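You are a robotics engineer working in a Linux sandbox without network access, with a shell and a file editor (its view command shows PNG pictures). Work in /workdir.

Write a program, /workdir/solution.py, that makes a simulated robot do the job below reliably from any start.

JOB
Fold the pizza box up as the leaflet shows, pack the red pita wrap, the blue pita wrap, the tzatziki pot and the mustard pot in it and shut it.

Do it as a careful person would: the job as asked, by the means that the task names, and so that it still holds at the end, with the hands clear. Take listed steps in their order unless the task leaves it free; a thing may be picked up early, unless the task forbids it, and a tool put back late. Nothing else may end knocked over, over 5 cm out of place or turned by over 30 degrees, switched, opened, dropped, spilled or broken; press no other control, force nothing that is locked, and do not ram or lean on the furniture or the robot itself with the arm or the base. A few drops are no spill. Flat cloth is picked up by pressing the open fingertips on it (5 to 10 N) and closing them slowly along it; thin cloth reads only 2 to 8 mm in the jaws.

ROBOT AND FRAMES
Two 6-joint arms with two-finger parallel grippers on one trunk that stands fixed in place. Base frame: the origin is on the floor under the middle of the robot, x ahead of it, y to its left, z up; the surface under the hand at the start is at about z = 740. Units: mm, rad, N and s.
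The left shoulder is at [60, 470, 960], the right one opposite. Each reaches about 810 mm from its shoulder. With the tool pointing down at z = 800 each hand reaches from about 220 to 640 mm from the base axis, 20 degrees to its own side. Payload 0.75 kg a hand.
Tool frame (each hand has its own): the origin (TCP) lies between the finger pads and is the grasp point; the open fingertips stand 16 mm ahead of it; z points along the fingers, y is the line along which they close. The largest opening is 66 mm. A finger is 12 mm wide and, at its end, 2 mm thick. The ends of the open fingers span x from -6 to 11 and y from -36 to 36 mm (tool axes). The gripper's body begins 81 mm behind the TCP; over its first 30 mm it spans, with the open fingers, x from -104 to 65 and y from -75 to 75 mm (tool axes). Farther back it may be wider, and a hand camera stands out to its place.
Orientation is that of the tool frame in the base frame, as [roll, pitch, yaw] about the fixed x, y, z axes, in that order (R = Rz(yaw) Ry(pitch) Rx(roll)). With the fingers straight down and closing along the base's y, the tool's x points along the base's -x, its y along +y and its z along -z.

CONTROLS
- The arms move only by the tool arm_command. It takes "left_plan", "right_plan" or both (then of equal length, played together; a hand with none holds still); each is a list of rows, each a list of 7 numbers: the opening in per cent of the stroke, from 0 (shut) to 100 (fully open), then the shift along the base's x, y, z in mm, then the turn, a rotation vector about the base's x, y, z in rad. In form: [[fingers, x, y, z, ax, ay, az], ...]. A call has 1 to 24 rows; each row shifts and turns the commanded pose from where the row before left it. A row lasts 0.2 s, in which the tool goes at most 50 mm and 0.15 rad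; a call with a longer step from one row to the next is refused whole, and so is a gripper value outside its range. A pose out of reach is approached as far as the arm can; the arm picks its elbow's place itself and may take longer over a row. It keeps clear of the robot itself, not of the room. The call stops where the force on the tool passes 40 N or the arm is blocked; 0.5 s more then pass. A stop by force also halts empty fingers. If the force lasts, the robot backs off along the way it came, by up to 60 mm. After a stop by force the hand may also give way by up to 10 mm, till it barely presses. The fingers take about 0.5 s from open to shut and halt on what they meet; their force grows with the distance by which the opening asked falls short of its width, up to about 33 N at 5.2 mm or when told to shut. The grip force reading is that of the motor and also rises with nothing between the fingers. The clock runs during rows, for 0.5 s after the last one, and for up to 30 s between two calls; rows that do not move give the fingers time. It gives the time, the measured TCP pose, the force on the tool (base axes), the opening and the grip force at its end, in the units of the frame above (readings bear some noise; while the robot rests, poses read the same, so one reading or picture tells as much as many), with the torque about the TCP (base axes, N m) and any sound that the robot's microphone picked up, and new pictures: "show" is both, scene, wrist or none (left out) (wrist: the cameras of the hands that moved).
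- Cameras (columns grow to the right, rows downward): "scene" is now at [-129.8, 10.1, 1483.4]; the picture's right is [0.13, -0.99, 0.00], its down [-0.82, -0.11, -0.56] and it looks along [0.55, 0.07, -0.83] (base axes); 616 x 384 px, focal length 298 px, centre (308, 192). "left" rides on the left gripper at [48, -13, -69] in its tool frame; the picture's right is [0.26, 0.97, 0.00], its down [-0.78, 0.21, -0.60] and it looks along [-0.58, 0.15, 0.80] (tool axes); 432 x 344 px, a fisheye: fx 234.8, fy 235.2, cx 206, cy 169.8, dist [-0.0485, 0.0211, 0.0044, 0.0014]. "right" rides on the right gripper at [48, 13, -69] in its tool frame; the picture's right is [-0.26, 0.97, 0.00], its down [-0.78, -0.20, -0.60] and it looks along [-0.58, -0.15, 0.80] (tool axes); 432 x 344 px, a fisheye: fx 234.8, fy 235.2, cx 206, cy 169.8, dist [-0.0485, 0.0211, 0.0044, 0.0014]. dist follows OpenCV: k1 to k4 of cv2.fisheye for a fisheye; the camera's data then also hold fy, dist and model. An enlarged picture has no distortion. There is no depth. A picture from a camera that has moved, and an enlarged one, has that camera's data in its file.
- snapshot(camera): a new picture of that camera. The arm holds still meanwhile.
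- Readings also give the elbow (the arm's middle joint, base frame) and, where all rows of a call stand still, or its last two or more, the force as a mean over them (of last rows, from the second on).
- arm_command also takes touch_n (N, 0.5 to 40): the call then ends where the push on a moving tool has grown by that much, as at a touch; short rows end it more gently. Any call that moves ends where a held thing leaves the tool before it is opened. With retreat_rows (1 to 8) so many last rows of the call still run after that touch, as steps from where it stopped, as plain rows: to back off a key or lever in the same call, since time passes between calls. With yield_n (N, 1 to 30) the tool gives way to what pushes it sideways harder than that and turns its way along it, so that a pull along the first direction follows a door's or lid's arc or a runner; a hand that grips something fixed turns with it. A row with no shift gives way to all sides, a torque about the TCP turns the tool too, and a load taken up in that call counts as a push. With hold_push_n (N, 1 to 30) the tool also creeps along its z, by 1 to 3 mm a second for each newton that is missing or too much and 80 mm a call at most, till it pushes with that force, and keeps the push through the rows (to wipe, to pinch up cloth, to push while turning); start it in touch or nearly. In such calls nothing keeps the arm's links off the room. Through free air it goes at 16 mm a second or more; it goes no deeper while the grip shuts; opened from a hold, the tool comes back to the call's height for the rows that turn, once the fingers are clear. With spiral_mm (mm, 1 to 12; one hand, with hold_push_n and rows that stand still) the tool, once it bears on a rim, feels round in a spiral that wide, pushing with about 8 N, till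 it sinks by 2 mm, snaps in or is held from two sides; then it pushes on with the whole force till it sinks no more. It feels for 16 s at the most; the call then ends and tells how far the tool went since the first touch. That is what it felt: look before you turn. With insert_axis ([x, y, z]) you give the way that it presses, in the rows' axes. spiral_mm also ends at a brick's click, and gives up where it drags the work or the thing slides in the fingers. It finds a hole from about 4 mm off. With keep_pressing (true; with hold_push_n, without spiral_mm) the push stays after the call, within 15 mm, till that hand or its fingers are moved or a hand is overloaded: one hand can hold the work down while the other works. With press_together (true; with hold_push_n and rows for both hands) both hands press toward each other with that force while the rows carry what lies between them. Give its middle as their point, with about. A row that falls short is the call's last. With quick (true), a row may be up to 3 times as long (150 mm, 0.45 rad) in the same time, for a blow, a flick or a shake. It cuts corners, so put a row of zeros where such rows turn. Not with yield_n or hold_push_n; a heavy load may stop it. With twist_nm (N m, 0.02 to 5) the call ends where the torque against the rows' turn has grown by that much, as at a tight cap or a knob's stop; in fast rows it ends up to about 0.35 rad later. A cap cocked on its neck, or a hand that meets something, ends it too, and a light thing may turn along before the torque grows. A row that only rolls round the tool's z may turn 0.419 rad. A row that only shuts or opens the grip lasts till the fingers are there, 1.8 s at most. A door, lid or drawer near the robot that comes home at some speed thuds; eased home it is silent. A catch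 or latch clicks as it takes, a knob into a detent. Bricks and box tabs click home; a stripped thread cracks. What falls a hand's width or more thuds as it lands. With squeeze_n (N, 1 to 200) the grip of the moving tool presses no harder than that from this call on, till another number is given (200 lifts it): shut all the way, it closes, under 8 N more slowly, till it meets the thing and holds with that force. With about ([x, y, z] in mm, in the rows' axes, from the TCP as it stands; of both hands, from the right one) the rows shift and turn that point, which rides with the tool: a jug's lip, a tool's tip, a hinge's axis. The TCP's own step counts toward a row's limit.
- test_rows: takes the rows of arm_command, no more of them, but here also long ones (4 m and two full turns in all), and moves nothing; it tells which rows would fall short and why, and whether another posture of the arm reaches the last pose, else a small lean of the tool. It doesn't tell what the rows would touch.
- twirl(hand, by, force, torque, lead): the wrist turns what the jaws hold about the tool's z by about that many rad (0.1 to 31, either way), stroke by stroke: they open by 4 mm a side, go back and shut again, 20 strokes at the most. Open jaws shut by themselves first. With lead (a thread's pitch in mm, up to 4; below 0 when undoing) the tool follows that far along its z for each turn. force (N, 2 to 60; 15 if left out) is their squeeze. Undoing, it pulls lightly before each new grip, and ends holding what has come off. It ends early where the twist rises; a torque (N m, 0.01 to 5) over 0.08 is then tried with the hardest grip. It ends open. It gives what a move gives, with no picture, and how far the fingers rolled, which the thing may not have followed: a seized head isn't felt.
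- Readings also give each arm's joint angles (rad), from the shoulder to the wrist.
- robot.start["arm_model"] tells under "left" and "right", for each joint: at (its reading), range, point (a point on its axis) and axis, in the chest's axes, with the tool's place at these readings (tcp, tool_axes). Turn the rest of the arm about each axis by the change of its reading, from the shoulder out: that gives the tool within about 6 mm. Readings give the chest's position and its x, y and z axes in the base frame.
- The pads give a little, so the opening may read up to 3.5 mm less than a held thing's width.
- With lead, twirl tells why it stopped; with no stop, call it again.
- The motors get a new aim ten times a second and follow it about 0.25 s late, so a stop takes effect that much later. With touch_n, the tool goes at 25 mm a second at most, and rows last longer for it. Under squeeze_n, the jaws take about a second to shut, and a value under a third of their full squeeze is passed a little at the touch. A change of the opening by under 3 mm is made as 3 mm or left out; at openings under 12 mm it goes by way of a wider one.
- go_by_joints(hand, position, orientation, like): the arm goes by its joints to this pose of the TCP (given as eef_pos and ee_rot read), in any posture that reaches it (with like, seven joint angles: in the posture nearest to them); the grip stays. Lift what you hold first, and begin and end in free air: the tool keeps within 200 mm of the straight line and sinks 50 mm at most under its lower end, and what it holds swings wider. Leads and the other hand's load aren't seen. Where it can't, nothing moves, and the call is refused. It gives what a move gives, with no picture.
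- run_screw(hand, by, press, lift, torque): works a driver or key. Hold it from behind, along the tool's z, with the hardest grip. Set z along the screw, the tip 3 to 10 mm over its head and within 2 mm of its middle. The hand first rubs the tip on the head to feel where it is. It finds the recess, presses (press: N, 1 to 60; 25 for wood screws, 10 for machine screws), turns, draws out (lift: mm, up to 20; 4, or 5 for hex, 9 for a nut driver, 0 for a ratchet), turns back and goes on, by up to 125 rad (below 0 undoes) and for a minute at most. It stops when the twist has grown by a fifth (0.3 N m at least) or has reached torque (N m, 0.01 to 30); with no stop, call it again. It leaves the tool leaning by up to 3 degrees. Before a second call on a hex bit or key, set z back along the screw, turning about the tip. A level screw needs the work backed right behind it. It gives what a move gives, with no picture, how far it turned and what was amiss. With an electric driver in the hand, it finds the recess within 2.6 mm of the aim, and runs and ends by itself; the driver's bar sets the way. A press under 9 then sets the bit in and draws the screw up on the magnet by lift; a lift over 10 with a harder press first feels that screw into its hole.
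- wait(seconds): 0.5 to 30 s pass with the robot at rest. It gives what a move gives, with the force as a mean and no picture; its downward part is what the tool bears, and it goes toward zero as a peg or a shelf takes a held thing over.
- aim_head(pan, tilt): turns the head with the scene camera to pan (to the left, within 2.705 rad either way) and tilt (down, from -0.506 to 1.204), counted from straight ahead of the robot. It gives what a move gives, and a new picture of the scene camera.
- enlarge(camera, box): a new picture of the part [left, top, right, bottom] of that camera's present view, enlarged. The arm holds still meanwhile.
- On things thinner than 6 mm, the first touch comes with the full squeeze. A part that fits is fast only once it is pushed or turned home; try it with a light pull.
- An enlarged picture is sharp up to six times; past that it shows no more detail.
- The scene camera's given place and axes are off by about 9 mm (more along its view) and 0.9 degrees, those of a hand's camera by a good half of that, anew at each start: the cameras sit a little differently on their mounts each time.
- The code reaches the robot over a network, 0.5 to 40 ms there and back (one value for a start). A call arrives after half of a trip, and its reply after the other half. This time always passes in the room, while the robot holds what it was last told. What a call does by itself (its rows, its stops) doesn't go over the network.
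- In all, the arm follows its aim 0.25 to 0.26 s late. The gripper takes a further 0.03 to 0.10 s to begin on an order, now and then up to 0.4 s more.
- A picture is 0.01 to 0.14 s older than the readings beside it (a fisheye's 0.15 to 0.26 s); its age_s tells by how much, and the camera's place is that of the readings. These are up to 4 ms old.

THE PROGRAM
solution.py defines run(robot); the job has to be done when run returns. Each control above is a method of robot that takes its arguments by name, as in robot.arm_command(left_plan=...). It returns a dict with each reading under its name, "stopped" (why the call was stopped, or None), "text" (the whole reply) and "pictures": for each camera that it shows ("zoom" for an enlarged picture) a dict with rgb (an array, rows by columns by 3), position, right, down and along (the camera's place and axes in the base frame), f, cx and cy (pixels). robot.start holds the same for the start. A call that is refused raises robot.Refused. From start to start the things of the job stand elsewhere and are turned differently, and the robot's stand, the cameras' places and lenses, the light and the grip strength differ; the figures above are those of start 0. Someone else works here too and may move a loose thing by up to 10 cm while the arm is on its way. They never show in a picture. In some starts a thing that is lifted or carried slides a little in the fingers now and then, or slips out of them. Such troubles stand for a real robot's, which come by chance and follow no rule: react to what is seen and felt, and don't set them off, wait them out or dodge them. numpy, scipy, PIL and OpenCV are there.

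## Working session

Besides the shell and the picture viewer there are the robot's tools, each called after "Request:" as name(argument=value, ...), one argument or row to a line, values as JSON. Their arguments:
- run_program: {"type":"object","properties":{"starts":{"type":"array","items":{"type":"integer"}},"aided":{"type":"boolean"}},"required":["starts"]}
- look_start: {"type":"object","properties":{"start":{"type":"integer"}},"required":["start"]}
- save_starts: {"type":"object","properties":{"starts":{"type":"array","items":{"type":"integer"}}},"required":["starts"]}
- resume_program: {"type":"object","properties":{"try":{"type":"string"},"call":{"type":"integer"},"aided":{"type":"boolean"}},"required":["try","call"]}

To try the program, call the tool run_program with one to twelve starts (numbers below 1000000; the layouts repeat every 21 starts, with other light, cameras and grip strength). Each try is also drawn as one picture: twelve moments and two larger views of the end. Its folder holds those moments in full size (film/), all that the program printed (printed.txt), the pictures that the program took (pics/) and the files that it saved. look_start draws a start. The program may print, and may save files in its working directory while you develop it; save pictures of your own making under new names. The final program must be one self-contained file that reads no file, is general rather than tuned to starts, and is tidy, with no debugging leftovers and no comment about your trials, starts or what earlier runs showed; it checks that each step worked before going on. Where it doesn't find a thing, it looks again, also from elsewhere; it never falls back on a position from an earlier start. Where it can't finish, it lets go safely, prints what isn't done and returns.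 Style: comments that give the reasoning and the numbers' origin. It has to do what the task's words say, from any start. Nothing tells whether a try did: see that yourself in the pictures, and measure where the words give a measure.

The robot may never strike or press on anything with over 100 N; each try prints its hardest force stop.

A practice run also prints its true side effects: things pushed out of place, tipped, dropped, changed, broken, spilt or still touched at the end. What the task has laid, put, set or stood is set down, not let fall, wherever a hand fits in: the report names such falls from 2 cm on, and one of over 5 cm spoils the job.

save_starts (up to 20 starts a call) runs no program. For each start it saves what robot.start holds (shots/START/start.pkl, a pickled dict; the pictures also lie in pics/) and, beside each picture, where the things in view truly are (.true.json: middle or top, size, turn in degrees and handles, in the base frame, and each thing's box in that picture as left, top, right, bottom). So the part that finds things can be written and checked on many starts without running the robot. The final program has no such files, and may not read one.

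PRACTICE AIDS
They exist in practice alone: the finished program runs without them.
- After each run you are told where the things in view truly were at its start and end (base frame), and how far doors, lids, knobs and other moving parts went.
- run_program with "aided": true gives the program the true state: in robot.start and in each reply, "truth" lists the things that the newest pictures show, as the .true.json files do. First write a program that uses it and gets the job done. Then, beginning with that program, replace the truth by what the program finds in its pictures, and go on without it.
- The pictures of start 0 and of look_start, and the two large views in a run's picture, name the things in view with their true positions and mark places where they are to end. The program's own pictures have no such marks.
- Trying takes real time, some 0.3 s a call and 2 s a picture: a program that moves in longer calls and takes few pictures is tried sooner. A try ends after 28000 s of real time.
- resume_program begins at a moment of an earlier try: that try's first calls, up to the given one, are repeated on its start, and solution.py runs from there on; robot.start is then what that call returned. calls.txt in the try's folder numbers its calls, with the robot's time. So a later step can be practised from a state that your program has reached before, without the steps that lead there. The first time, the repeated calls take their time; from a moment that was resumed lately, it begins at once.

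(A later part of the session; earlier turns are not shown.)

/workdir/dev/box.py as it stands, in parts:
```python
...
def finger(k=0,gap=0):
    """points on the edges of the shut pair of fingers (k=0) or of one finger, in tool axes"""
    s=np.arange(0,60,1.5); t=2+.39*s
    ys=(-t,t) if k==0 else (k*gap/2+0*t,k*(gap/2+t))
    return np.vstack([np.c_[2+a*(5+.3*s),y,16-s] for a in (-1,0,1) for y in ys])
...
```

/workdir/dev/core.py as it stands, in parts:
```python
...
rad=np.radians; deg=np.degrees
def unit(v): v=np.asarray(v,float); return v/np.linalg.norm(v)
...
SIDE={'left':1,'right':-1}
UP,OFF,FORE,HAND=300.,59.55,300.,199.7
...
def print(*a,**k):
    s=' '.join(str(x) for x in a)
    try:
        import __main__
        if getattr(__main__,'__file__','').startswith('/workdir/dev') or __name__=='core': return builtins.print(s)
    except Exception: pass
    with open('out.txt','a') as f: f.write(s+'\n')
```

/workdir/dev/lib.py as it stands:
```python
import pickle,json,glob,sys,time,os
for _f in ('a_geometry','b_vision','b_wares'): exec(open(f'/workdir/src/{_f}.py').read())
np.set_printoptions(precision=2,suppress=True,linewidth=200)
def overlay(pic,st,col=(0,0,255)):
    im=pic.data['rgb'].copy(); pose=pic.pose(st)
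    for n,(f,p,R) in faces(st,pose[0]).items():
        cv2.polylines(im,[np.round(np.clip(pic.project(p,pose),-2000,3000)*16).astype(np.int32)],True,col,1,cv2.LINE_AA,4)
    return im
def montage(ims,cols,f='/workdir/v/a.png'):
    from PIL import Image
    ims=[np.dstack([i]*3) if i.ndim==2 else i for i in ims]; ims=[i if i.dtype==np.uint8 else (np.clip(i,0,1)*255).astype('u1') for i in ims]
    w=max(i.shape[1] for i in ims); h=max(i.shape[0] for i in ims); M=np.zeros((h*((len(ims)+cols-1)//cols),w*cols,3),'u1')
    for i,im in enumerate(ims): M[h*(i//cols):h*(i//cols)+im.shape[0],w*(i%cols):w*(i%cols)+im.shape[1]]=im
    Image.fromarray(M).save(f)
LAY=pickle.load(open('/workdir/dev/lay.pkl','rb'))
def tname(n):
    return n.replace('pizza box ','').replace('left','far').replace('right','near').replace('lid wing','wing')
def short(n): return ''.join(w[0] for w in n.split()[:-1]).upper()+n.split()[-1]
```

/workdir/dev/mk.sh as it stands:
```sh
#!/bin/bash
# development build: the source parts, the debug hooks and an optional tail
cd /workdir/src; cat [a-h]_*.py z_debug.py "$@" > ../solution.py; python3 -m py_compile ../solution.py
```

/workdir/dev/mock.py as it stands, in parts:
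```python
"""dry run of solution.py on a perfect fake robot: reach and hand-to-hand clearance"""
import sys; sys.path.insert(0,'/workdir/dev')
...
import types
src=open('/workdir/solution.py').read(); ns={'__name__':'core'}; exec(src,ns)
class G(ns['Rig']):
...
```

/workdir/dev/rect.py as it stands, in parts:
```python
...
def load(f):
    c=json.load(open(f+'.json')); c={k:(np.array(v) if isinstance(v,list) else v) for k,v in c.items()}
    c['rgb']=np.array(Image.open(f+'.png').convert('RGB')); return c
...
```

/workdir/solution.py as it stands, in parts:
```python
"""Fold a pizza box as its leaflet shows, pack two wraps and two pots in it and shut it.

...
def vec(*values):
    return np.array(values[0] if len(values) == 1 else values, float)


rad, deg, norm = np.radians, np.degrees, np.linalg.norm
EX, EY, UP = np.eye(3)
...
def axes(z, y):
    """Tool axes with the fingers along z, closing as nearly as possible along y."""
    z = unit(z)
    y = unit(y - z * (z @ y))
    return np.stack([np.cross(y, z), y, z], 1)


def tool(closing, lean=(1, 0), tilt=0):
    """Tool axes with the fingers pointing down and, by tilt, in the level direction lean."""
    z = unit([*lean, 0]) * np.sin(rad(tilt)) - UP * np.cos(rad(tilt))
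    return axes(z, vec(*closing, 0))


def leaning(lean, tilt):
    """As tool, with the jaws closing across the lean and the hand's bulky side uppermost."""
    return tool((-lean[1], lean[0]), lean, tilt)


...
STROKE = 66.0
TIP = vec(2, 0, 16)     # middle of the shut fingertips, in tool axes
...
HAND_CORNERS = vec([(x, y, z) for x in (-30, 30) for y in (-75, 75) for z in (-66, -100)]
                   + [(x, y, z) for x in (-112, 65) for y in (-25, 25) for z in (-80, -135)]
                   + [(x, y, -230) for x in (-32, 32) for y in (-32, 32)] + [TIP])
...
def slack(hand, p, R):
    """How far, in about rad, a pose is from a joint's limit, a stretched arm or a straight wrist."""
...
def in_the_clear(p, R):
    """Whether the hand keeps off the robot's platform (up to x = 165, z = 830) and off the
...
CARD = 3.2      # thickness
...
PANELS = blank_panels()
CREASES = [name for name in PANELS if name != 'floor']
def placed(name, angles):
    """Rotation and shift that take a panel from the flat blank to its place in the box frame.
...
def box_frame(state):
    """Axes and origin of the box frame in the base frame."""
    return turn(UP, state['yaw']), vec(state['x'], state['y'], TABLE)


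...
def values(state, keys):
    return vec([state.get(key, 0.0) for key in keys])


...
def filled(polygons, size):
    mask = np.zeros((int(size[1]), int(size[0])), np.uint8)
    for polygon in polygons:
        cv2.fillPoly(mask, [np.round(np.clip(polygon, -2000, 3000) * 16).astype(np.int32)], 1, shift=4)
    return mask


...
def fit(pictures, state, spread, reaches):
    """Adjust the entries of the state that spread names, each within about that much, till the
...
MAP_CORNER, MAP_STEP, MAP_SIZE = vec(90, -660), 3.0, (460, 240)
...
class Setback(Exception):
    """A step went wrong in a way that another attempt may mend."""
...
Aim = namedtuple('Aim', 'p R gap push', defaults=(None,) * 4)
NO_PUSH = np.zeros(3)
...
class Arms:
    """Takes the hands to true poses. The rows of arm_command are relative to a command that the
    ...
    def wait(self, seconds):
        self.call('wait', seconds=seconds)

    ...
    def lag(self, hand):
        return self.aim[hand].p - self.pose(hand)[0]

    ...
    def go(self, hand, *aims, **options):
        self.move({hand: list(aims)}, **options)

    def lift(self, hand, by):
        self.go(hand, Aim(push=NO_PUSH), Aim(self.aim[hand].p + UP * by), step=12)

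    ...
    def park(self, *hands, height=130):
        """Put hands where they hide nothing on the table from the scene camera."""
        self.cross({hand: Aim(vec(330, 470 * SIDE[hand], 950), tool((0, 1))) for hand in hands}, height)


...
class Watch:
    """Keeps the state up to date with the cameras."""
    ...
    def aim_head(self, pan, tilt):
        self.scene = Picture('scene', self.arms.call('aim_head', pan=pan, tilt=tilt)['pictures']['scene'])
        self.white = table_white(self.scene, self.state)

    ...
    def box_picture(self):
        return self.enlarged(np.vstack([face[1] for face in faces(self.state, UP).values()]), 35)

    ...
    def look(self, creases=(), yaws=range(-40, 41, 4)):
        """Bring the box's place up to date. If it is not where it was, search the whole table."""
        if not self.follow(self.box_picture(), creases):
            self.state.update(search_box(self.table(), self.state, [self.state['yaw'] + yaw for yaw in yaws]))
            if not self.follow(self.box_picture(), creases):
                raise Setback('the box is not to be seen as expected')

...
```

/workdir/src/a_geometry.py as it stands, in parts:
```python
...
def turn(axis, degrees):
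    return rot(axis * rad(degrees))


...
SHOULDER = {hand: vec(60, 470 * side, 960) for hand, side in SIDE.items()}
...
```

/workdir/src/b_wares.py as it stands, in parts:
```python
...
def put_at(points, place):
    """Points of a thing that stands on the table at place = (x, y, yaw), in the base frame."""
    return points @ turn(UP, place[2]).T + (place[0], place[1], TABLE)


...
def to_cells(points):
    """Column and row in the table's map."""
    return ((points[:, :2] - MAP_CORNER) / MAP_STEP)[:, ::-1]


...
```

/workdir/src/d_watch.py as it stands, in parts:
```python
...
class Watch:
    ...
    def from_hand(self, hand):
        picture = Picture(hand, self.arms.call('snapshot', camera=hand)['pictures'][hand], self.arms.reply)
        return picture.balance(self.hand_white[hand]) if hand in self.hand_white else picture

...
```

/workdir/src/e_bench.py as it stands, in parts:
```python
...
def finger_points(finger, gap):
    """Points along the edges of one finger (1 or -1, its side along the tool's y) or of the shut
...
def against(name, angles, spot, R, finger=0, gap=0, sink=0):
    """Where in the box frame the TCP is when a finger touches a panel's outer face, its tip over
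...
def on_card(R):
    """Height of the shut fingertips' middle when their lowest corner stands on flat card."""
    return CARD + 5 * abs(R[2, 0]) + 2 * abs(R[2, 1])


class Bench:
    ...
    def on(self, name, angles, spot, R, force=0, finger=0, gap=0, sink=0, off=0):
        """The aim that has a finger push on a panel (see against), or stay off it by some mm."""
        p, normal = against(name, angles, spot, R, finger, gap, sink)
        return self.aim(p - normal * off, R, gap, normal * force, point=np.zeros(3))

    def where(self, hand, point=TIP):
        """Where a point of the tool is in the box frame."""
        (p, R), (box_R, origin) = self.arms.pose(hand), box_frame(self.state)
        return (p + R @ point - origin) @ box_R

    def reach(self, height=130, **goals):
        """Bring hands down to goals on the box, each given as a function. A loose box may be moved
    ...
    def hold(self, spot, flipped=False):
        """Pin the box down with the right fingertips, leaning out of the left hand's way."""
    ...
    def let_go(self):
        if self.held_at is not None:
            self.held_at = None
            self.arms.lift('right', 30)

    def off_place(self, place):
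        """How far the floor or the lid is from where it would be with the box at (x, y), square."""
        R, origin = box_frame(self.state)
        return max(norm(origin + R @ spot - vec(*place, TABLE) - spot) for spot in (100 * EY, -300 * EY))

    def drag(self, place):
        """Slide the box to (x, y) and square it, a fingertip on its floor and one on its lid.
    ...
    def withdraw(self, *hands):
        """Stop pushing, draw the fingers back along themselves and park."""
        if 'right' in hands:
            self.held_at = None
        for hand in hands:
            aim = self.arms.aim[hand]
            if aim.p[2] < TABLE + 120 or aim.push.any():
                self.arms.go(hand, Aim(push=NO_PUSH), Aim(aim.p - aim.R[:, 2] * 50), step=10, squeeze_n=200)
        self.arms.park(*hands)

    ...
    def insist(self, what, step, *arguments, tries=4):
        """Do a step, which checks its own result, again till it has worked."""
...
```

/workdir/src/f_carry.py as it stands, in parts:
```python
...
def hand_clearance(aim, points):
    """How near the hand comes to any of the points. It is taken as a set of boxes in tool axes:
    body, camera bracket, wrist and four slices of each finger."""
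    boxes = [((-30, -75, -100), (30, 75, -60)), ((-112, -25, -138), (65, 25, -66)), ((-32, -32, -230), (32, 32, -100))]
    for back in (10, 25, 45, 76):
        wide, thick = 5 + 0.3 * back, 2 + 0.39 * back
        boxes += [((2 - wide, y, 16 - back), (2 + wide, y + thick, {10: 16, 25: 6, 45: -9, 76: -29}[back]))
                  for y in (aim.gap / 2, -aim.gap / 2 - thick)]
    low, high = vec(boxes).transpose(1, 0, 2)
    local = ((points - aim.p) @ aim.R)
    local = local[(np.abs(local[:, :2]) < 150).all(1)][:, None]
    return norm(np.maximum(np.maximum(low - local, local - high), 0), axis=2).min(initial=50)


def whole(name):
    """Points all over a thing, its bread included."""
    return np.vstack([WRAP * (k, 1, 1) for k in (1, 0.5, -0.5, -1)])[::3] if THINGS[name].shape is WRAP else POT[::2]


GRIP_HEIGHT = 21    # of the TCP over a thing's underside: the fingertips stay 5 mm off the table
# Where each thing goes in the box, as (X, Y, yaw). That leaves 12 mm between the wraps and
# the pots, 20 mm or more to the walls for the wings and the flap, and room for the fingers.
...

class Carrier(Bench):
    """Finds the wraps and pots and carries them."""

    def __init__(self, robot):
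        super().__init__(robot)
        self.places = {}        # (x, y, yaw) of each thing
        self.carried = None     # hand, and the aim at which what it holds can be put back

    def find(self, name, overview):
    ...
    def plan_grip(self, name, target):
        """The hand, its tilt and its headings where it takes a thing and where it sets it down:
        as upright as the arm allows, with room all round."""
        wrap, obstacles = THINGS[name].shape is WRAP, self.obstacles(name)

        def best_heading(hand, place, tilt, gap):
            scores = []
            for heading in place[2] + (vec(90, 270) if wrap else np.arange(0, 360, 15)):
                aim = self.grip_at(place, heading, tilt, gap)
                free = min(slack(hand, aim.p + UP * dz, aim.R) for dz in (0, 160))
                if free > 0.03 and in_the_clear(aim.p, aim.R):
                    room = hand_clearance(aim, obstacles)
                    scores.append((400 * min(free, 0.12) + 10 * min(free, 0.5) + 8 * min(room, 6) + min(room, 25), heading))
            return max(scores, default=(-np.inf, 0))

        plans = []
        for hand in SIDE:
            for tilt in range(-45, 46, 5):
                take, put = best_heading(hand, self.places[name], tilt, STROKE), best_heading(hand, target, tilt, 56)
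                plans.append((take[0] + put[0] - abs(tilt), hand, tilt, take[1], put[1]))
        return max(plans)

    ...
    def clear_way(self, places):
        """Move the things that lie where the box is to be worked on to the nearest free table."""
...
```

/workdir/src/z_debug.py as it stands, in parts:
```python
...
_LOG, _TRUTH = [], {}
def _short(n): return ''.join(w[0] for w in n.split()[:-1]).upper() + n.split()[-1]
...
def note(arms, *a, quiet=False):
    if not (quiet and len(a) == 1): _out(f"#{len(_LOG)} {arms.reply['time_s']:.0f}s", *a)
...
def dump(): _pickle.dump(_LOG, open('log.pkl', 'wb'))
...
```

```bash
cd /workdir && cat > src/g_fold.py <<'E'


# ------------------------------------------------------------------------------ folding
#
# A crease that was held for 7 s springs back to 0.6 of the angle it was bent to, so each panel
# is bent far past upright. A fresh crease takes up to 8 N at the panel's edge, which would
# move the box, so the other hand holds it.

SETTING_TIME = 7
# Where the box's floor lies while its tray is folded and while its lid is: there both arms
# reach all that they must with their wrists off the platform and off the leaflet.
TRAY_PLACE, LID_PLACE = (410, 145), (415, 85)
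# For each panel that is pried off the table: the hand, a point of the crease, the panel's
# width there, how far inside the crease the inner finger stands, and the outer finger.
PRIES = {'near side': ('left', (-101.5, 0), 49.7, 10, 1),
         'far side': ('left', (101.5, 45), 49.7, 8, 1),
         'inner wall': ('left', (0, 162.4), 48.6, 13, 1),
         'near wing': ('right', (-97, -290), 39.7, 12, -1),
         'far wing': ('right', (97, -290), 39.7, 12, -1),
         'lid flap': ('right', (0, -358.6), 41.9, 12, -1)}
SIGN = {'near': -1, 'far': 1, 'front': 1, 'back': -1}
SQUEEZE1 = 14  #D


class Folder(Carrier):
    """The leaflet's steps."""

    def angle(self, name):
        return self.state.get(name, 0)

    def expect(self, angles, spread=8):
        self.state.update(angles)
        self.watch.loose.update(dict.fromkeys(angles, spread))

    def read(self, *names, low=-60, high=130):
        """Measure creases in a new picture."""
        self.watch.look({name: np.arange(low, high, 3.0) for name in names})
        self.watch.loose.update(dict.fromkeys(names, 6))

    def confirm(self, name, least):
        if self.angle(name) < least:
            raise Setback(f'the {name} stands at only {self.angle(name):.0f} degrees')

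    def settle_at(self, place):
        """Have the box lie at the place, with nothing in the way."""
        self.watch.look()
        for _ in range(4):
            if self.off_place(place) < 14:
                return
            self.withdraw(*SIDE)
            self.clear_way([place, LID_PLACE])
            self.drag(place)
        raise Setback('the box does not slide into place')

    def pry(self, name):
        """Lift a panel that lies flat, too thin to get a finger under. One fingertip stands on the
        card inside the crease and the other on the table against the panel's edge. The jaws
        squeeze, too lightly to buckle it, and roll up about the inner tip, so that the edge
        rides on the outer pad; the crease gives way between them."""
        hand, crease, width, inside, outer = PRIES[name]
        arms, out, crease, span = self.arms, PANELS[name].out, vec(*crease, 0), width + inside

        def at(roll, z, shift, press=0, pull=0, gap=span, asked=None):
            c, s = np.cos(rad(roll)), np.sin(rad(roll))
            return self.aim(crease + out * (shift - inside) + UP * z, axes(out * s - UP * c, outer * (out * c + UP * s)),
                            gap if asked is None else asked, -UP * press - out * pull, TIP - EY * outer * gap / 2)

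        def tip(finger):
            return self.where(hand, TIP + EY * finger * outer * arms.gap(hand) / 2) - crease

        # Feel the table with the outer tip, 7 mm off the edge, then the card with the inner one.
        self.reach(**{hand: lambda: at(-6, 11.4, 7)})
        log = f'pry {name} {wrist_check(self, hand)}'  #D
        arms.go(hand, at(-6, 5.8, 7), at(-6, 5.8, 7, 14), step=3)
        table = tip(1)[2]
        arms.go(hand, *(at(roll, 2.4, 7, 14) for roll in (-2.5, 0, 0)), step=3, swing=0.03)
        card = tip(-1)[2]
        level = deg(np.arcsin((table - card) / span)) - 0.1
        log += f' zo={table:.1f} zi={card:.1f} out={tip(1) @ out - width:.1f}'  #D
        # Slide the outer tip along the table up to the edge.
        arms.go(hand, at(level - 2, card + 2, 7, 4), at(level - 2, card + 2, -2, 4, 2), step=2, swing=0.03)
        for pull in (4, 6, 8):
            log += f' {tip(1) @ out - width:.1f}/{tip(1)[2] - table:.1f}'  #D
            if tip(1) @ out - width > -0.5:
                arms.go(hand, at(level - 2, card + 2, -2, 4, pull), step=2)
        shift = tip(1) @ out - width
        arms.go(hand, at(level - 2, card + 2, shift, 12, 3), at(level, card, shift, 23, 6), swing=0.02)

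        def pinch(roll, gap=span):
            return at(roll, card, shift, 23, 6, gap, asked=span - 22)

        # The first, small bend loosens the crease; the second begins with the edge well up the pad.
        wide = min(STROKE, span + 6)
        for again, squeeze, bend, rows, least_gap in ((False, SQUEEZE1, 22, 9, span - 10), (True, 8, 38, 16, span - 16)):
            if again:
                level += 1
                arms.go(hand, at(level, card, shift, 12, 0, wide), at(level, card, shift, 23, 0, wide), swing=0.06)
            arms.go(hand, *[pinch(level)] * 4, step=2, squeeze_n=squeeze)
            for _ in range(5):
                before = arms.gap(hand)
                arms.wait(0.5)
                if before - arms.gap(hand) < 0.3:
                    break
            log += f' | seat d={-tip(-1) @ out:.0f} g={arms.gap(hand)}'  #D
            for _ in range(0 if again else 4):
                # Both tips have to be down, or the outer one slips over the edge.
                outer_up, inner_up = tip(1)[2] - table, tip(-1)[2] - card
                log += f' {outer_up:.1f}/{inner_up:.1f}'  #D
                if outer_up < 0.15 and inner_up < 0.25:
                    break
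                level -= np.clip(1.3 * deg((outer_up - inner_up) / span), -0.7, 0.7)
                arms.go(hand, pinch(level), pinch(level))
            arms.go(hand, *(pinch(roll, span - again * roll / 6) for roll in np.linspace(level, bend, rows + 1)[1:]), swing=0.07)
            holds = arms.gap(hand) > least_gap
            log += f' [{bend}: g={arms.gap(hand)} d={-tip(-1) @ out:.0f}]'  #D
            if holds:
                arms.wait(3)
            # The inner tip stays where it is while the jaws open.
            arms.go(hand, *(at(bend, card, shift, 12, 0, gap) for gap in [*np.arange(arms.gap(hand) + 4, wide - 2, 5), wide]))
            if not holds:
                break
        note(arms, log)  #D
        arms.go(hand, *(at(roll, card + dz, 0, gap=STROKE) for roll, dz in ((bend, 0), (bend, 10), (0.6 * bend, 50))),
                squeeze_n=200)
        arms.park(hand)
        self.expect({name: 35 * holds, **({'wall top': 14 * holds} if name == 'inner wall' else {})})
        self.read(name, low=0, high=60)

    def raise_edge(self, name):
        for _ in range(3):
            if self.angle(name) < 18:
                self.pry(name)
        self.confirm(name, 18)

    def stroke(self, hand, name, spot, R, finger, sink, start, end, force, most, tolerance):
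        """Bend a pried panel over to the angle end with the inside of one finger on its free edge,
        pushing harder, up to most, till it is there. Hold it and let it back."""
        arms = self.arms

        def at(angle, force=0, inward=0):
            aim = self.on(name, {name: angle}, spot, R, force, finger, 60, sink)
            return aim._replace(push=aim.push - box_frame(self.state)[0] @ placed(name, {name: angle})[0] @ PANELS[name].out * inward)

        def outside():
            return at(start)._replace(p=at(start).p + box_frame(self.state)[0] @ PANELS[name].out * 10)

        self.reach(**{hand: outside})
        # While the panel is low, a push towards the crease keeps the finger against its edge.
        arms.go(hand, *(at(angle, np.interp(angle, (start, start + 20, 130, end), (1.5, 3.5, 5, force)),
                           np.interp(angle, (50, 70), (5, 0))) for angle in [*range(start, end, 6), end]), step=6)
        for _ in range(8):
            push = arms.aim[hand].push
            short = arms.lag(hand) @ unit(push)
            if short < tolerance or norm(push) >= most:
                break
            arms.go(hand, *[Aim(push=push + unit(push) * np.clip(1.2 * short, 2, 6))] * 2)
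        note(arms, f'stroke {name} short={short:.1f} F={norm(push):.0f} {peek(self, name)}')  #D
        arms.wait(SETTING_TIME)
        arms.go(hand, *(at(angle) for angle in range(end, 80, -12)), step=8)
        arms.lift(hand, 60)
        arms.park(hand)

    def side_tool(self, side):
        return tool((-1, 0), (0, -1), 15 if side == 'far' else 0)

    def pry_side(self, side):
        self.settle_at(TRAY_PLACE)
        self.raise_edge(side + ' side')

    def fold_side(self, side):
        name, sign = side + ' side', SIGN[side]
        self.pry_side(side)
        self.hold((0, -90))
        self.stroke('left', name, (sign * 151.2, 50), self.side_tool(side), -sign, 15, 22, 163, 14, 30, 0.7)
        # Bent that far, the wall sets its ears on the flat card and so turns them outwards.
        self.expect({name: 95, side + ' front ear': -40, side + ' back ear': -40})
        self.read(name, low=0)
        self.confirm(name, 78)

    def fold_ear(self, side, end):
        """Turn an ear in with one finger, while the other finger backs the side wall."""
        arms, wall, name, sx, sy = self.arms, side + ' side', f'{side} {end} ear', SIGN[side], SIGN[end]
        # The hand leans more for the far back ear, which it would not reach otherwise.
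        lean = ((0.9, -0.4), 30) if name == 'far back ear' else ((1, 0), 8)
        bend, gap = (138 if end == 'front' else 152), 56

        def at(angle, wall_angle, force=0):
            angles = {wall: wall_angle, name: angle}
            wall_R, wall_t = placed(wall, angles)
            for heading in rad(np.arange(60, -70, -1)):
                R = tool(sy * vec(sx * np.sin(heading), sy * np.cos(heading)), *lean)
                p, _ = against(name, angles, (sx * 127, sy * 144), R, sy, gap)
                other = (p + finger_points(-sy, gap) @ R.T - wall_t) @ wall_R
                if other[sx * other[:, 0] < 151.2, 2].min() < CARD:
                    break
            return self.on(name, angles, (sx * 127, sy * 144), R, force, sy, gap)

        self.settle_at(TRAY_PLACE)
        self.hold((0, -90) if end == 'front' else (0, -290))
        self.reach(left=lambda: at(-62, 104))
        # The wall is drawn out to 84 degrees: past 93, the ear's corner catches on the floor.
        arms.go('left', *(at(angle, np.interp(angle, (-62, -20), (104, 84)), 1.5) for angle in range(-54, 31, 12)), step=6)
        arms.go('left', *(at(angle, 84, 1.5) for angle in [*range(40, bend, 10), bend]), step=6)
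        note(arms, f'ear {name} lag={arms.lag("left")} {peek(self, name)}')  #D
        arms.wait(SETTING_TIME)
        arms.go('left', *(at(angle, np.interp(angle, (60, 110), (96, 86))) for angle in range(bend, 60, -12)), step=8)
        arms.lift('left', 60)
        self.withdraw(*(('left',) if end == 'front' else SIDE))
        self.expect({name: 82, wall: 88})
        self.read(name)
        self.confirm(name, 62)

    def pry_front(self):
        self.let_go()
        self.arms.park('right')
        self.settle_at(TRAY_PLACE)
        self.raise_edge('inner wall')

    def straighten_side(self, side):
        """Nudge a side wall upright, so that its ear stands behind the rising front wall."""
        name, sign = side + ' side', SIGN[side]

        def at(angle, force=0):
            return self.on(name, {name: angle}, (sign * 151.2, 60), self.side_tool(side), force, -sign, 60, 15)

        self.reach(left=lambda: at(68))
        self.arms.go('left', at(80), *[at(95, 3)] * 3, step=4)
        self.arms.go('left', at(80), step=4)
        self.arms.lift('left', 60)
        self.expect({name: 90})

    def raise_front(self):
        """Take the pried inner wall between the jaws and pull the front wall up by it."""
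        arms = self.arms

        def scoop(y, z):
            return self.aim((0, y, z), axes(vec(0, -1, -1), vec(0, 1, -1)), 26, point=TIP + 13 * EY)

        def grip(wall, curl, gap):
            # The lower pad stays on the card while the jaws are open.
            R, t = placed('inner wall', {'front wall': wall, 'wall top': 0.4 * curl, 'inner wall': 0.6 * curl})
            point = TIP + EY * max(gap - CARD, 0) / 2
            return self.aim(R @ vec(0, 196, CARD / 2) + t, axes(-R[:, 1], -R[:, 2]), gap, point=point)

        self.settle_at(TRAY_PLACE)
        self.hold((0, -30), flipped=True)
        for side in ('near', 'far'):
            self.straighten_side(side)
        self.reach(left=lambda: scoop(222, 4))
        arms.go('left', scoop(199, 3.5), step=4)
        arms.go('left', scoop(199, 10), scoop(196, 18), grip(0, 45, 26), step=4)
        arms.go('left', *(grip(0, 45, gap) for gap in (20, 14, 8, 0, 0, 0)), step=4)
        note(arms, f'front grip {arms.gap("left")} {peek(self, "inner wall")}')  #D
        arms.go('left', *(grip(wall, np.interp(wall, (0, 60, 94), (45, 20, 10)), 0) for wall in range(4, 95, 6)),
                step=6, swing=0.06)
        note(arms, f'front raised {arms.gap("left")} {arms.lag("left")} {peek(self, "front wall")}')  #D
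        arms.wait(SETTING_TIME)
        arms.go('left', *(grip(wall, 10, 0) for wall in range(88, 55, -6)), *[Aim(gap=20)] * 3, step=6, swing=0.06)
        self.withdraw('left')
        self.expect({'front wall': 49, 'wall top': 10, 'inner wall': 20})
        self.read('front wall', low=0)
        self.confirm('front wall', 35)

    def roll_front(self):
        """Roll the inner wall over the ears with the outer finger, then pinch it home: the inner
        finger stays outside the front wall and so takes the force."""
        arms = self.arms

        def at(wall, curl, gap=None, force=0, tilt=0, off=0):
            angles, R = {'front wall': wall, 'wall top': curl / 2, 'inner wall': curl / 2}, tool((0, 1), (0, -1), tilt)
            if gap is None:
                gap = 110 - (against('inner wall', angles, (0, 198), R, -1)[0] + R @ TIP)[1]
            return self.on('inner wall', angles, (0, 198), R, force, -1, gap, off=off)

        def astride(gap, z, asked=None):
            return self.aim((0, 109 - gap / 2, z), tool((0, 1)), gap if asked is None else asked)

        self.hold((0, -30), flipped=True)
        self.reach(left=lambda: at(53, 10, 50, 0, 20, 12))
        arms.go('left', *(at(53 + 37 * k, 10 + 25 * k, 50, 3 * k, 20) for k in np.linspace(0, 1, 9)), step=5)
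        arms.go('left', *(at(90, curl, 50, 6, np.interp(curl, (35, 90), (20, 0))) for curl in range(42, 106, 7)), step=5)
        arms.go('left', *(at(90, curl, None, 3 if curl > 130 else 6) for curl in (112, 120, 128, 136, 143, 150)), step=5)
        note(arms, f'rolled {arms.lag("left")} {peek(self, "")}')  #D
        arms.go('left', astride(34, 18), astride(39, 11), astride(39, 6.5), step=4)
        # The box has to be free to follow the jaws.
        self.let_go()
        arms.go('left', *[astride(39, 6.5, 0)] * 8)
        note(arms, f'pinch {arms.gap("left")} {peek(self, "")}')  #D
        arms.wait(2)
        arms.go('left', *[Aim(gap=26)] * 3)
        arms.lift('left', 70)
        arms.park(*SIDE)
        self.state['y'] -= 14
        self.expect({name: 90 for name in CREASES if name.endswith(('side', 'front ear', 'top', 'front wall', 'inner wall'))}, 2)
        self.watch.look()

    def latch(self):
        """Press the rolled wall down till its two tabs click into the floor."""
        def at(z, force=0):
            return self.aim((0, 102.5, z), tool((1, 0)), 0, -UP * force)

        self.reach(left=lambda: at(62))
        for force in (0, 18, 26):
            if self.arms.clicks < 2:
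                self.arms.go('left', at(53, force), at(53, force), step=3)
                note(self.arms, f'press {force} {self.where("left")}')  #D
        self.arms.lift('left', 40)
        self.arms.park('left')
        if self.arms.clicks < 2:
            raise Setback('the tabs have not both clicked')

    def on_front(self, tipped, force=0, off=0):
        """The left fingertips on the outside of the front wall of the tipped tray."""
        R, t = placed('floor', {'tipped': tipped})
        return self.aim(R @ vec(0, 109.6 + off, 34) + t, tool((0, 1), (0, -1), 45), 0, -R[:, 1] * force)

    def tip_up(self):
        """Fold the back wall up by tipping the tray onto it. The lid stays flat on the table, where
        its wings and flap can be pried, and the left hand pins the box by the tray's top."""
        arms = self.arms
        self.settle_at(LID_PLACE)
        self.hold((0, -146), flipped=True)
        self.reach(left=lambda: self.on_front(0, off=10))
        arms.go('left', self.on_front(0), *[self.on_front(0, 8)] * 2, step=4)
        arms.go('left', *(self.on_front(angle, 8) for angle in range(5, 91, 5)), step=10)
        arms.go('left', self.on_front(90, 24))
        self.state['tipped'] = 90
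        self.let_go()
        self.withdraw('right')
        self.held_at = 'left'
        self.read('tipped', low=0, high=100)
        self.confirm('tipped', 75)
        self.state['tipped'] = 90

    def fold_rim(self, name):
        """Fold one of the lid's wings or its flap."""
        self.raise_edge(name)
        if name == 'lid flap':
            self.stroke('right', name, (0, -400.5), tool((0, 1)), -1, 10, 30, 170, 8, 14, 1)
        else:
            sign = SIGN[name.split()[0]]
            self.stroke('right', name, (sign * 136.7, -240), tool((1, 0), (0, 1), 25), sign, 10, 30, 158, 7, 14, 1)
        self.expect({name: 92})
        self.read(name, low=0)
        self.confirm(name, 78)

    def lower_tray(self):
        """Let the tray down again, with the lid pinned so that it cannot fall."""
        R = leaning((0.3, 0.95), 35)
        self.reach(right=lambda: self.aim((0, -230, 12), R))
        self.arms.go('right', *(self.aim((0, -230, on_card(R)), R, 0, -UP * force) for force in (0, 15)), step=6)
        self.arms.go('left', *(self.on_front(angle, 3) for angle in range(90, -1, -5)), self.on_front(0, off=15), step=8)
        note(self.arms, f'lowered {peek(self, "")}')  #D
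        self.arms.go('right', Aim(push=NO_PUSH), Aim(self.arms.aim['right'].p + UP * 70), step=5)
        self.held_at = None
        self.arms.park(*SIDE, height=190)
        self.state['tipped'] = 0
        self.expect({'back wall': 20, 'lid': 0}, 5)
        self.read('back wall', low=0, high=70)

    def shut(self):
        """Swing the lid over with the right fingertips under its end, the left hand holding the tray."""
        arms, R, start = self.arms, leaning((0.3, 0.95), 45), self.angle('back wall') + self.angle('lid')

        def on_wall(gap, rise=0):
            return self.aim((0, 103.2, 44 + rise), tool((0, 1)), gap, point=np.zeros(3))

        def on_lid(swing, force=0, off=0):
            angles = {'back wall': min(swing, 90), 'lid': max(swing - 90, 0)}
            return self.on('lid', angles, (0, np.interp(swing, (60, 100), (-348, -338))), R, force, off=off)

        def behind_lid():
            aim = on_lid(start, off=12)
            return aim._replace(p=aim.p - box_frame(self.state)[0] @ EY * 40)

        self.reach(left=lambda: on_wall(30, 30))
        arms.go('left', on_wall(30), step=6)
        arms.go('left', *[on_wall(0)] * 6, squeeze_n=20)
        note(arms, f'wall grip {arms.gap("left")}')  #D
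        self.watch.look()
        self.held_at = 'left'
        self.reach(190, right=behind_lid)
        arms.go('right', on_lid(start, off=12), step=8)
        arms.go('right', *(on_lid(swing, 1) for swing in np.linspace(start, 120, 22)[1:]), step=10)
        note(arms, f'lid 120 {peek(self, "")}')  #D
        # The left hand has to make way for the flap.
        arms.go('left', *[on_wall(30)] * 3, on_wall(30, 40), step=10, squeeze_n=200)
        arms.park('left')
        self.held_at = None
        for a, b in ((120, 145), (145, 162), (162, 172), (172, 180)):
            arms.go('right', *(on_lid(swing, 2) for swing in np.linspace(a, b, 6)[1:]), step=5)
            note(arms, f'lid {b} {arms.lag("right")} {peek(self, "")}')  #D
        arms.go('right', *[on_lid(180, 6)] * 3, *[on_lid(180, 12)] * 3)
        note(arms, f'lid pressed {self.where("right")} {peek(self, "")}')  #D
        arms.wait(SETTING_TIME)
        arms.go('right', on_lid(180), on_lid(170), on_lid(160), step=3)
        arms.lift('right', 100)
        arms.park('right', height=210)
        self.expect({'back wall': 90, 'lid': 90, 'near wing': 90, 'far wing': 90, 'lid flap': 90}, 2)
        arms.wait(10)
        self.read('lid', low=30, high=96)
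        angles(arms, 'END')  #D
        self.confirm('lid', 84)
E
cat > src/h_run.py <<'E'


def run(robot):
    job = Folder(robot)
    try:
        job.arms.park(*SIDE, height=240)
        job.watch.aim_head(0.08, 0.95)
        job.insist('look the blank over', job.watch.survey)
        job.insist('make room', job.clear_way, [TRAY_PLACE, LID_PLACE])
        for side in ('near', 'far'):
            job.insist(f'lift the {side} side', job.pry_side, side)
        for side in ('near', 'far'):
            job.insist(f'fold the {side} side', job.fold_side, side)
        for end in ('front', 'back'):
            for side in ('near', 'far'):
                job.insist(f'fold the {side} {end} ear', job.fold_ear, side, end)
        job.insist('lift the front wall', job.pry_front)
        job.insist('raise the front wall', job.raise_front)
        job.insist('roll the front wall over', job.roll_front)
        job.insist('latch the tabs', job.latch)
        job.insist('fold the back wall', job.tip_up)
        for name in ('near wing', 'far wing', 'lid flap'):
            job.insist(f'lift the {name}', job.raise_edge, name)
        for name in ('near wing', 'far wing', 'lid flap'):
            job.insist(f'fold the {name}', job.fold_rim, name)
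        job.insist('lower the tray', job.lower_tray)
        for name in THINGS:
            job.insist(f'pack the {name}', job.pack, name)
        job.insist('shut the lid', job.shut)
    except Stuck as stuck:
        print('not done:', stuck)
    finally:  #D
        dump()  #D
E
cat >> src/z_debug.py <<'E'
def peek(job, name):
    if not job.arms.robot.start.get('truth'): return ''
    job.watch.box_picture()
    return ' '.join(f"{_short(n)}={x['now']:.0f}" for n, x in _TRUTH.items() if x['i'] == len(_LOG) and 'now' in x and (n == name or (not name and abs(x['now']) > 4)))
def wrist_check(job, hand):
    s, (q,) = fit([job.watch.from_hand(hand)], job.state, {'x': 4, 'y': 4, 'yaw': 0.5}, (25, 16, 10, 6, 4))
    return f"wrist={values(s, ('x', 'y', 'yaw')) - values(job.state, ('x', 'y', 'yaw'))} q={q:.1f}"
E
python3 - <<'E'
s=open('/workdir/src/e_bench.py').read()
s=s.replace("""        if self.held_at is not None:
            self.held_at = None
            self.arms.lift""","""        if self.held_at not in (None, 'left'):
            self.held_at = None
            self.arms.lift""")
open('/workdir/src/e_bench.py','w').write(s)
E
dev/mk.sh; python3 -m pyflakes solution.py 2>&1 | head; sed -n 1,200p dev/core.py | grep -n "free" 
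```

```text
python3.13: No module named pyflakes
114:        paths={h:kw.pop(h) for h in SIDE if h in kw}; kw.pop('free',0)
```

```bash
cd /workdir && sed -i 's/Aim(aim.p - aim.R\[:, 2\] \* 50)/Aim(aim.p - aim.R[:, 2] * 70)/' src/e_bench.py && dev/mk.sh && cat > dev/mock2.py <<'E'
"""dry run of solution.py on a perfect fake robot"""
import sys,pickle,types,time,os
os.chdir('/tmp'); src=open('/workdir/solution.py').read(); exec(src)
LAY=pickle.load(open('/workdir/dev/lay.pkl','rb'))
def record(*a): pass
V=len(sys.argv)>2
def note(arms,*a,quiet=False):
    if a[0] in ('==',): G['step']=a[1]
    if a[0] in ('aside','SETBACK') or (a[0]==' wrist' and (V or abs(a[3])>20 or a[4]<220)): print('  ',*a[:5])
peek=wrist_check=truth_of=angles=lambda *a:''
dump=lambda:None
G={}
class R_:
    Refused=KeyError
    start=pickle.load(open('/workdir/shots/0/start.pkl','rb'))
def call(self,control,**k):
    G['calls']+=1; G['t']+=.5+.2*max([len(v) for n,v in k.items() if n.endswith('plan')]+[0])+k.get('seconds',0); self.clicks=2*(G['step']=='latch the tabs'); return {'stopped':None,'text':''}
Arms.call=call
_pose=Arms.pose; Arms.pose=lambda s,h:_pose(s,h) if s.aim[h].p is None else s.aim[h][:2]
Arms.gap=lambda s,h:(45 if G.get('job') and G['job'].carried else max(s.aim[h].gap,50*(G['step'].startswith('lift')))) if h in s.aim else 66
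_rows=Arms.rows_to
def rows_to(s,h,goal,n):
    r=_rows(s,h,goal,n); o='left' if h=='right' else 'right'; a=s.aim[o]
    pts=vec([HAND_CORNERS[i]*(1-k)+HAND_CORNERS[j]*k for i in range(21) for j in range(i+1) for k in (0,.5)])@a.R.T+a.p
    J=G['job']; things=[put_at(whole(n),p) for n,p in J.places.items() if not (G['step'].endswith(n) or G['step']=='make room')]
    w=G['worst'].setdefault(G['step'],[9,99,True,99]); w[0]=min(w[0],slack(h,goal.p,goal.R)); w[1]=min(w[1],hand_clearance(goal,pts)); w[2]&=bool(in_the_clear(goal.p,goal.R))
    if things: w[3]=min(w[3],hand_clearance(goal,np.vstack(things)))
    return r
Arms.rows_to=rows_to
def look(s,creases=(),**k):
    for n in creases: s.state[n]=max(s.state.get(n,0),35 if G['step'].startswith('lift') else 0)
Watch.look=look; Watch.aim_head=lambda *a:None; Watch.table=Watch.from_hand=lambda *a:None
def survey(s): b=G['L']['pizza box']; s.state.update(x=b['centre'][0],y=b['centre'][1],yaw=b['yaw']%360-180)
Watch.survey=survey
def find(s,n,o): t=G['L'][n]; s.places.setdefault(n,vec(*t['centre'][:2],t['yaw']+90))
Carrier.find=find; fit_thing=lambda p,s,n,near:(near,1)
def table_top(*a): return filled([to_cells(vec((235,-515),(800,-515),(800,650),(235,650)))],MAP_SIZE)
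_init=Folder.__init__
def init(s,r): G['job']=None; _init(s,r); G['job']=s
Folder.__init__=init
for k in eval(sys.argv[1]):
    G.update(L=LAY[k],calls=0,t=0,worst={},step='start'); t0=time.time(); print(k); run(R_())
    for n,w in G['worst'].items():
        if V or w[0]<.03 or w[1]<8 or not w[2] or w[3]<5: print(f'     {n}: slack {w[0]:.2f} hands {w[1]:.0f} clear {w[2]} things {w[3]:.0f}')
    if V: print('   calls',G['calls'],'t',round(G['t']),'cpu',round(time.time()-t0))
E
python3 dev/mock2.py "[4]" v
```

```text
4
   aside blue pita wrap [ 507. -371.  -71.] [ 507. -391.    0.]
    wrist blue pita wrap right 0 252.0
   aside tzatziki pot [343. 400. -48.] [303. 500.   0.]
    wrist tzatziki pot left 0 246.83639538025125
   aside mustard pot [ 379. -352.  -42.] [ 359. -392.    0.]
    wrist mustard pot right 0 249.0494210373969
    wrist red pita wrap left 0 178.78291887546618
    wrist blue pita wrap right -40 115.73237309637005
    wrist tzatziki pot left -25 182.4545077390733
    wrist mustard pot right 35 159.7496069160383
     start: slack 0.14 hands 50 clear True things 99
     make room: slack 0.20 hands 50 clear True things 99
     lift the near side: slack 0.12 hands 50 clear True things 50
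     lift the far side: slack 0.03 hands 50 clear True things 50
     fold the near side: slack 0.21 hands 33 clear True things 50
     fold the far side: slack 0.34 hands 50 clear True things 50
     fold the near front ear: slack 0.27 hands 45 clear True things 50
     fold the far front ear: slack 0.51 hands 46 clear True things 50
     fold the near back ear: slack 0.17 hands 50 clear True things 50
     fold the far back ear: slack 0.17 hands 50 clear True things 50
     lift the front wall: slack 0.41 hands 50 clear True things 50
     raise the front wall: slack 0.10 hands 24 clear True things 31
     roll the front wall over: slack 0.10 hands 29 clear True things 50
     latch the tabs: slack 0.71 hands 50 clear True things 50
     fold the back wall: slack 0.14 hands 34 clear True things 50
     lift the near wing: slack 0.31 hands 50 clear True things 50
     lift the far wing: slack 0.11 hands 50 clear True things 50
     lift the lid flap: slack 0.42 hands 50 clear True things 20
     fold the near wing: slack 0.18 hands 50 clear True things 50
     fold the far wing: slack 0.35 hands 50 clear True things 50
     fold the lid flap: slack 0.53 hands 50 clear True things 32
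     lower the tray: slack 0.18 hands 50 clear True things 50
     pack the red pita wrap: slack 0.48 hands 50 clear True things 50
     pack the blue pita wrap: slack -0.02 hands 50 clear True things 20
     pack the tzatziki pot: slack 0.27 hands 50 clear True things 6
     pack the mustard pot: slack 0.14 hands 50 clear True things 5
     shut the lid: slack 0.03 hands 46 clear True things 13
   calls 435 t 1039 cpu 11
```

```bash
cd /workdir && python3 - <<'E'
s=open('src/f_carry.py').read()
a=s.index("# Where each thing goes in the box"); b=s.index("class Carrier")
s=s[:a]+'''# Where each thing goes in the box, as (X, Y, yaw): on the side that its hand reaches best, with
# 25 mm to the walls for the fingers and, later, for the wings and the flap.
SPOTS = {'red pita wrap': (53, 0, 90), 'blue pita wrap': (-53, -2, 90),
         'tzatziki pot': (0, 40, 0), 'mustard pot': (0, -48, 0)}


'''+s[b:]
a=s.index("    for back in (10, 25"); b=s.index("    low, high = vec(boxes)")
s=s[:a]+'''    for front, back in ((0, 10), (10, 22), (22, 34), (34, 46), (46, 76)):
        wide, thick = 5 + 0.3 * back, 2 + 0.39 * back
        boxes += [((2 - wide, y, 16 - back), (2 + wide, y + thick, 16 - front)) for y in (aim.gap / 2, -aim.gap / 2 - thick)]
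'''+s[b:]
s=s.replace("four slices","five slices")
s=s.replace("""                take, put = best_heading(hand, self.places[name], tilt, STROKE), best_heading(hand, target, tilt, 56)
""","""                take = best_heading(hand, self.places[name], tilt, STROKE)
                put = best_heading(hand, target, tilt, 48 if wrap else 58)
""")
open('src/f_carry.py','w').write(s)
E
dev/mk.sh; (python3 dev/mock2.py "range(0,11)" > /tmp/m1 2>&1 & python3 dev/mock2.py "range(11,21)" > /tmp/m2 2>&1; wait); cat /tmp/m1 /tmp/m2 | sed -e 's/ pita wrap//; s/ pot//; s/\(\.[0-9]\)[0-9]\{4,\}/\1/' | grep -v "shut the lid: slack 0.0[23]\|lift the far side: slack 0.03" | tr -s ' ' | tr '\n' ';' | sed 's/;\([0-9]\)/\n\1/g'
```

```text
0; aside tzatziki [436. 506. 87.] [436. 546. 0.]; aside mustard [ 263. -275. -41.] [ 483. -455. 0.];pack the red: no hand can carry the red pita wrap there; SETBACK pack the red no hand can carry the red pita wrap there;pack the red: no hand can carry the red pita wrap there; SETBACK pack the red no hand can carry the red pita wrap there;pack the red: no hand can carry the red pita wrap there; SETBACK pack the red no hand can carry the red pita wrap there;pack the red: no hand can carry the red pita wrap there; SETBACK pack the red no hand can carry the red pita wrap there;not done: pack the red; lift the near side: slack -0.01 hands 50 clear False things 50
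1;make room: there is no room for the red; SETBACK make room there is no room for the red;make room: there is no room for the red; SETBACK make room there is no room for the red;make room: there is no room for the red; SETBACK make room there is no room for the red;make room: there is no room for the red; SETBACK make room there is no room for the red;not done: make room
2; aside tzatziki [402. 380. 139.] [522. 440. 0.];pack the red: no hand can carry the red pita wrap there; SETBACK pack the red no hand can carry the red pita wrap there;pack the red: no hand can carry the red pita wrap there; SETBACK pack the red no hand can carry the red pita wrap there;pack the red: no hand can carry the red pita wrap there; SETBACK pack the red no hand can carry the red pita wrap there;pack the red: no hand can carry the red pita wrap there; SETBACK pack the red no hand can carry the red pita wrap there;not done: pack the red
3; aside red [646. 366. 161.] [586. 426. 0.]; aside blue [ 510. -303. 80.] [ 510. -383. 0.]; aside mustard [ 314. -262. -31.] [ 314. -402. 0.]; wrist red left -5 168.8; wrist blue right -40 123.0; wrist tzatziki left -10 190.8; wrist mustard right 20 155.2; pack the blue: slack -0.02 hands 50 clear True things 28; pack the tzatziki: slack 0.36 hands 50 clear True things 4; pack the mustard: slack 0.13 hands 50 clear True things 0
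4; aside blue [ 507. -371. -71.] [ 507. -391. 0.]; aside tzatziki [343. 400. -48.] [303. 500. 0.]; aside mustard [ 379. -352. -42.] [ 359. -392. 0.]; wrist red left 5 170.2; wrist blue right -40 116.5; wrist tzatziki left -10 190.8; wrist mustard right -20 155.2; pack the blue: slack -0.02 hands 50 clear True things 20; pack the tzatziki: slack 0.36 hands 50 clear True things 4; pack the mustard: slack 0.15 hands 50 clear True things 0
5; aside tzatziki [291. 314. 70.] [291. 434. 0.]; aside mustard [ 302. -349. 102.] [ 302. -389. 0.]; wrist red left 5 169.2; wrist blue right 30 144.8; wrist tzatziki left -10 190.6; wrist mustard right 20 155.2; pack the tzatziki: slack 0.35 hands 50 clear True things 4; pack the mustard: slack 0.13 hands 50 clear True things 0
6; aside tzatziki [393. 502. 210.] [393. 542. 0.]; aside mustard [ 332. -329. 162.] [ 332. -389. 0.]; wrist red left 5 168.9; wrist blue right 30 144.8; wrist tzatziki left -10 192.2; wrist mustard right -20 155.2; pack the tzatziki: slack 0.48 hands 50 clear True things 4; pack the mustard: slack 0.15 hands 50 clear True things 0
7; aside blue [ 550. -339. 57.] [ 550. -379. 0.]; aside tzatziki [401. 487. -70.] [401. 547. 0.]; wrist red left 5 166.3; wrist blue right 25 125.6; wrist tzatziki left -10 192.2; wrist mustard right 20 155.2; pack the tzatziki: slack 0.48 hands 50 clear True things 4; pack the mustard: slack 0.13 hands 50 clear True things 0
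8; aside blue [ 313. -349. -65.] [ 333. -389. 0.]; aside tzatziki [415. 501. 131.] [415. 541. 0.]; aside mustard [ 470. -366. 170.] [ 470. -386. 0.]; wrist red left -5 169.9; wrist blue right -30 131.1; wrist tzatziki left -10 192.2; wrist mustard right -20 155.2; pack the blue: slack 0.01 hands 50 clear True things 31; pack the tzatziki: slack 0.48 hands 50 clear True things 4; pack the mustard: slack 0.15 hands 50 clear True things 0
9; aside tzatziki [401. 416. 27.] [301. 436. 0.]; aside mustard [ 281. -305. -34.] [ 301. -385. 0.]; wrist red left -5 169.8; wrist blue right 30 144.9; wrist tzatziki left -10 190.8; wrist mustard right 20 155.2; pack the tzatziki: slack 0.36 hands 50 clear True things 4; pack the mustard: slack 0.13 hands 50 clear True things 0
10; aside mustard [ 306. -360. -74.] [ 306. -400. 0.]; wrist red left -5 167.9; wrist blue right 30 145.8; wrist tzatziki left 45 129.1; wrist mustard right 20 155.2; pack the tzatziki: slack 0.12 hands 50 clear True things 0; pack the mustard: slack 0.13 hands 50 clear True things 0
11; aside red [405. 453. 265.] [405. 553. 0.]; aside tzatziki [617. 306. 67.] [577. 446. 0.]; wrist red left 5 170.2; wrist blue right 30 145.9; wrist tzatziki left -10 192.0; wrist mustard right 20 153.0; pack the tzatziki: slack 0.48 hands 50 clear True things 4; pack the mustard: slack 0.13 hands 50 clear False things 0
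12; aside tzatziki [384. 376. 261.] [284. 436. 0.]; wrist red left 20 154.6; wrist blue right 30 145.9; wrist tzatziki left -10 190.5; wrist mustard right -20 154.9; pack the tzatziki: slack 0.33 hands 50 clear True things 4; pack the mustard: slack 0.15 hands 50 clear True things 0
13; aside blue [ 562. -295. -50.] [ 562. -395. 0.]; aside mustard [ 367. -238. 163.] [ 367. -398. 0.]; wrist red left 5 166.7; wrist blue right 25 130.5; wrist tzatziki left -10 191.1; wrist mustard right -20 155.2; pack the tzatziki: slack 0.39 hands 50 clear True things 4; pack the mustard: slack 0.15 hands 50 clear True things 0
14; aside red [392. 493. -31.] [392. 553. 0.]; aside tzatziki [326. 352. 121.] [286. 432. 0.]; aside mustard [ 417. -347. 267.] [ 417. -387. 0.]; wrist red left 5 170.2; wrist blue right 30 145.8; wrist tzatziki left -10 190.6; wrist mustard right -20 155.2; pack the tzatziki: slack 0.34 hands 50 clear True things 4; pack the mustard: slack 0.15 hands 50 clear True things 0
15; aside red [630. 296. -19.] [570. 436. 0.]; aside tzatziki [394. 420. -84.] [294. 440. 0.]; aside mustard [ 276. -344. 95.] [ 296. -384. 0.]; wrist red left -5 169.7; wrist blue right 30 144.8; wrist tzatziki left -10 190.6; wrist mustard right 20 155.2; pack the tzatziki: slack 0.35 hands 50 clear True things 4; pack the mustard: slack 0.13 hands 50 clear True things 0
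16; aside blue [ 472. -403. 248.] [ 472. -403. 0.]; aside tzatziki [270. 373. 14.] [290. 433. 0.]; aside mustard [ 293. -365. 87.] [ 293. -385. 0.]; wrist red left 5 167.6; wrist blue right 30 144.3; wrist tzatziki left -10 190.6; wrist mustard right 20 155.2; pack the tzatziki: slack 0.34 hands 50 clear True things 4; pack the mustard: slack 0.13 hands 50 clear True things 0
17; aside red [550. 432. -48.] [570. 432. 0.]; aside tzatziki [309. 378. 148.] [289. 438. 0.]; aside mustard [ 335. -362. 81.] [ 335. -402. 0.]; wrist red left -5 169.7; wrist blue right -25 137.6; wrist tzatziki left -10 190.6; wrist mustard right -20 155.2; pack the tzatziki: slack 0.34 hands 50 clear True things 4; pack the mustard: slack 0.15 hands 50 clear True things 0
18; aside blue [ 503. -300. 195.] [ 563. -380. 0.]; aside tzatziki [462. 444. 17.] [522. 504. 0.]; wrist red left -5 167.0; wrist blue right -25 136.8; wrist tzatziki left -10 192.2; wrist mustard right -20 155.2; lift the near side: slack -0.03 hands 50 clear True things 50; pack the tzatziki: slack 0.48 hands 50 clear True things 4; pack the mustard: slack 0.15 hands 50 clear True things 0
19; aside red [514. 484. 220.] [514. 504. 90.]; aside mustard [ 315. -333. 40.] [ 315. -393. 0.]; wrist red left 5 170.2;pack the blue: no hand can carry the blue pita wrap there; SETBACK pack the blue no hand can carry the blue pita wrap there;pack the blue: no hand can carry the blue pita wrap there; SETBACK pack the blue no hand can carry the blue pita wrap there;pack the blue: no hand can carry the blue pita wrap there; SETBACK pack the blue no hand can carry the blue pita wrap there;pack the blue: no hand can carry the blue pita wrap there; SETBACK pack the blue no hand can carry the blue pita wrap there;not done: pack the blue
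20; aside red [529. 485. 12.] [529. 485. 90.]; aside blue [ 485. -350. 116.] [ 485. -390. 0.]; aside tzatziki [379. 525. 214.] [379. 545. 0.]; aside mustard [ 248. -264. 55.] [ 288. -384. 0.]; wrist red left 5 170.2; wrist blue right 25 139.7; wrist tzatziki left -10 192.2; wrist mustard right 20 155.2; pack the tzatziki: slack 0.48 hands 50 clear True things 4; pack the mustard: slack 0.13 hands 50 clear True things 0;
```

```bash
cd /workdir && cat > /tmp/t4.py <<'E'
exec(open('/workdir/dev/lib.py').read())
for k in range(21):
  for n in THINGS:
    t=LAY[k][n]; c=vec(*t['centre'][:2],761); ok=[]
    for hand in SIDE:
      for tilt in range(-45,46,5):
        for hd in (t['yaw']+vec(0,180) if 'wrap' in n else range(0,360,15)):
            R=turn(UP,hd)@tool((1,0),(0,1),tilt)
            if min(slack(hand,c+UP*z,R) for z in (0,60))>.06 and in_the_clear(c,R): ok.append(abs(tilt))
    if not ok or min(ok)>5:
        h='left' if c[1]>0 else 'right'; d=c-SHOULDER[h]
        print(k,n[:4],t['centre'][:2],'r',norm(d[:2]).round(),'axis-radial',round((t['yaw']+90-deg(np.arctan2(d[1],d[0]))+90)%180-90),min(ok,default=None), 'slack0',round(slack(h,c,tool((0,1))),2))
E
python3 /tmp/t4.py
```

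```text
0 red  [251.0, 479.0] r 191.0 axis-radial 69 None slack0 0.1
1 red  [672.0, 244.0] r 652.0 axis-radial -61 None slack0 -9.0
2 red  [688.0, 358.0] r 638.0 axis-radial -80 None slack0 -9.0
3 red  [646.0, 366.0] r 595.0 axis-radial -9 10 slack0 -0.03
10 tzat [712.0, 215.0] r 700.0 axis-radial 6 40 slack0 -9.0
11 must [651.0, -441.0] r 592.0 axis-radial -86 15 slack0 -0.01
12 red  [658.0, 427.0] r 600.0 axis-radial -25 10 slack0 -0.06
15 red  [630.0, 296.0] r 596.0 axis-radial -2 10 slack0 -0.04
19 blue [682.0, -397.0] r 626.0 axis-radial 87 None slack0 -9.0
20 must [248.0, -264.0] r 279.0 axis-radial 7 10 slack0 0.26
```

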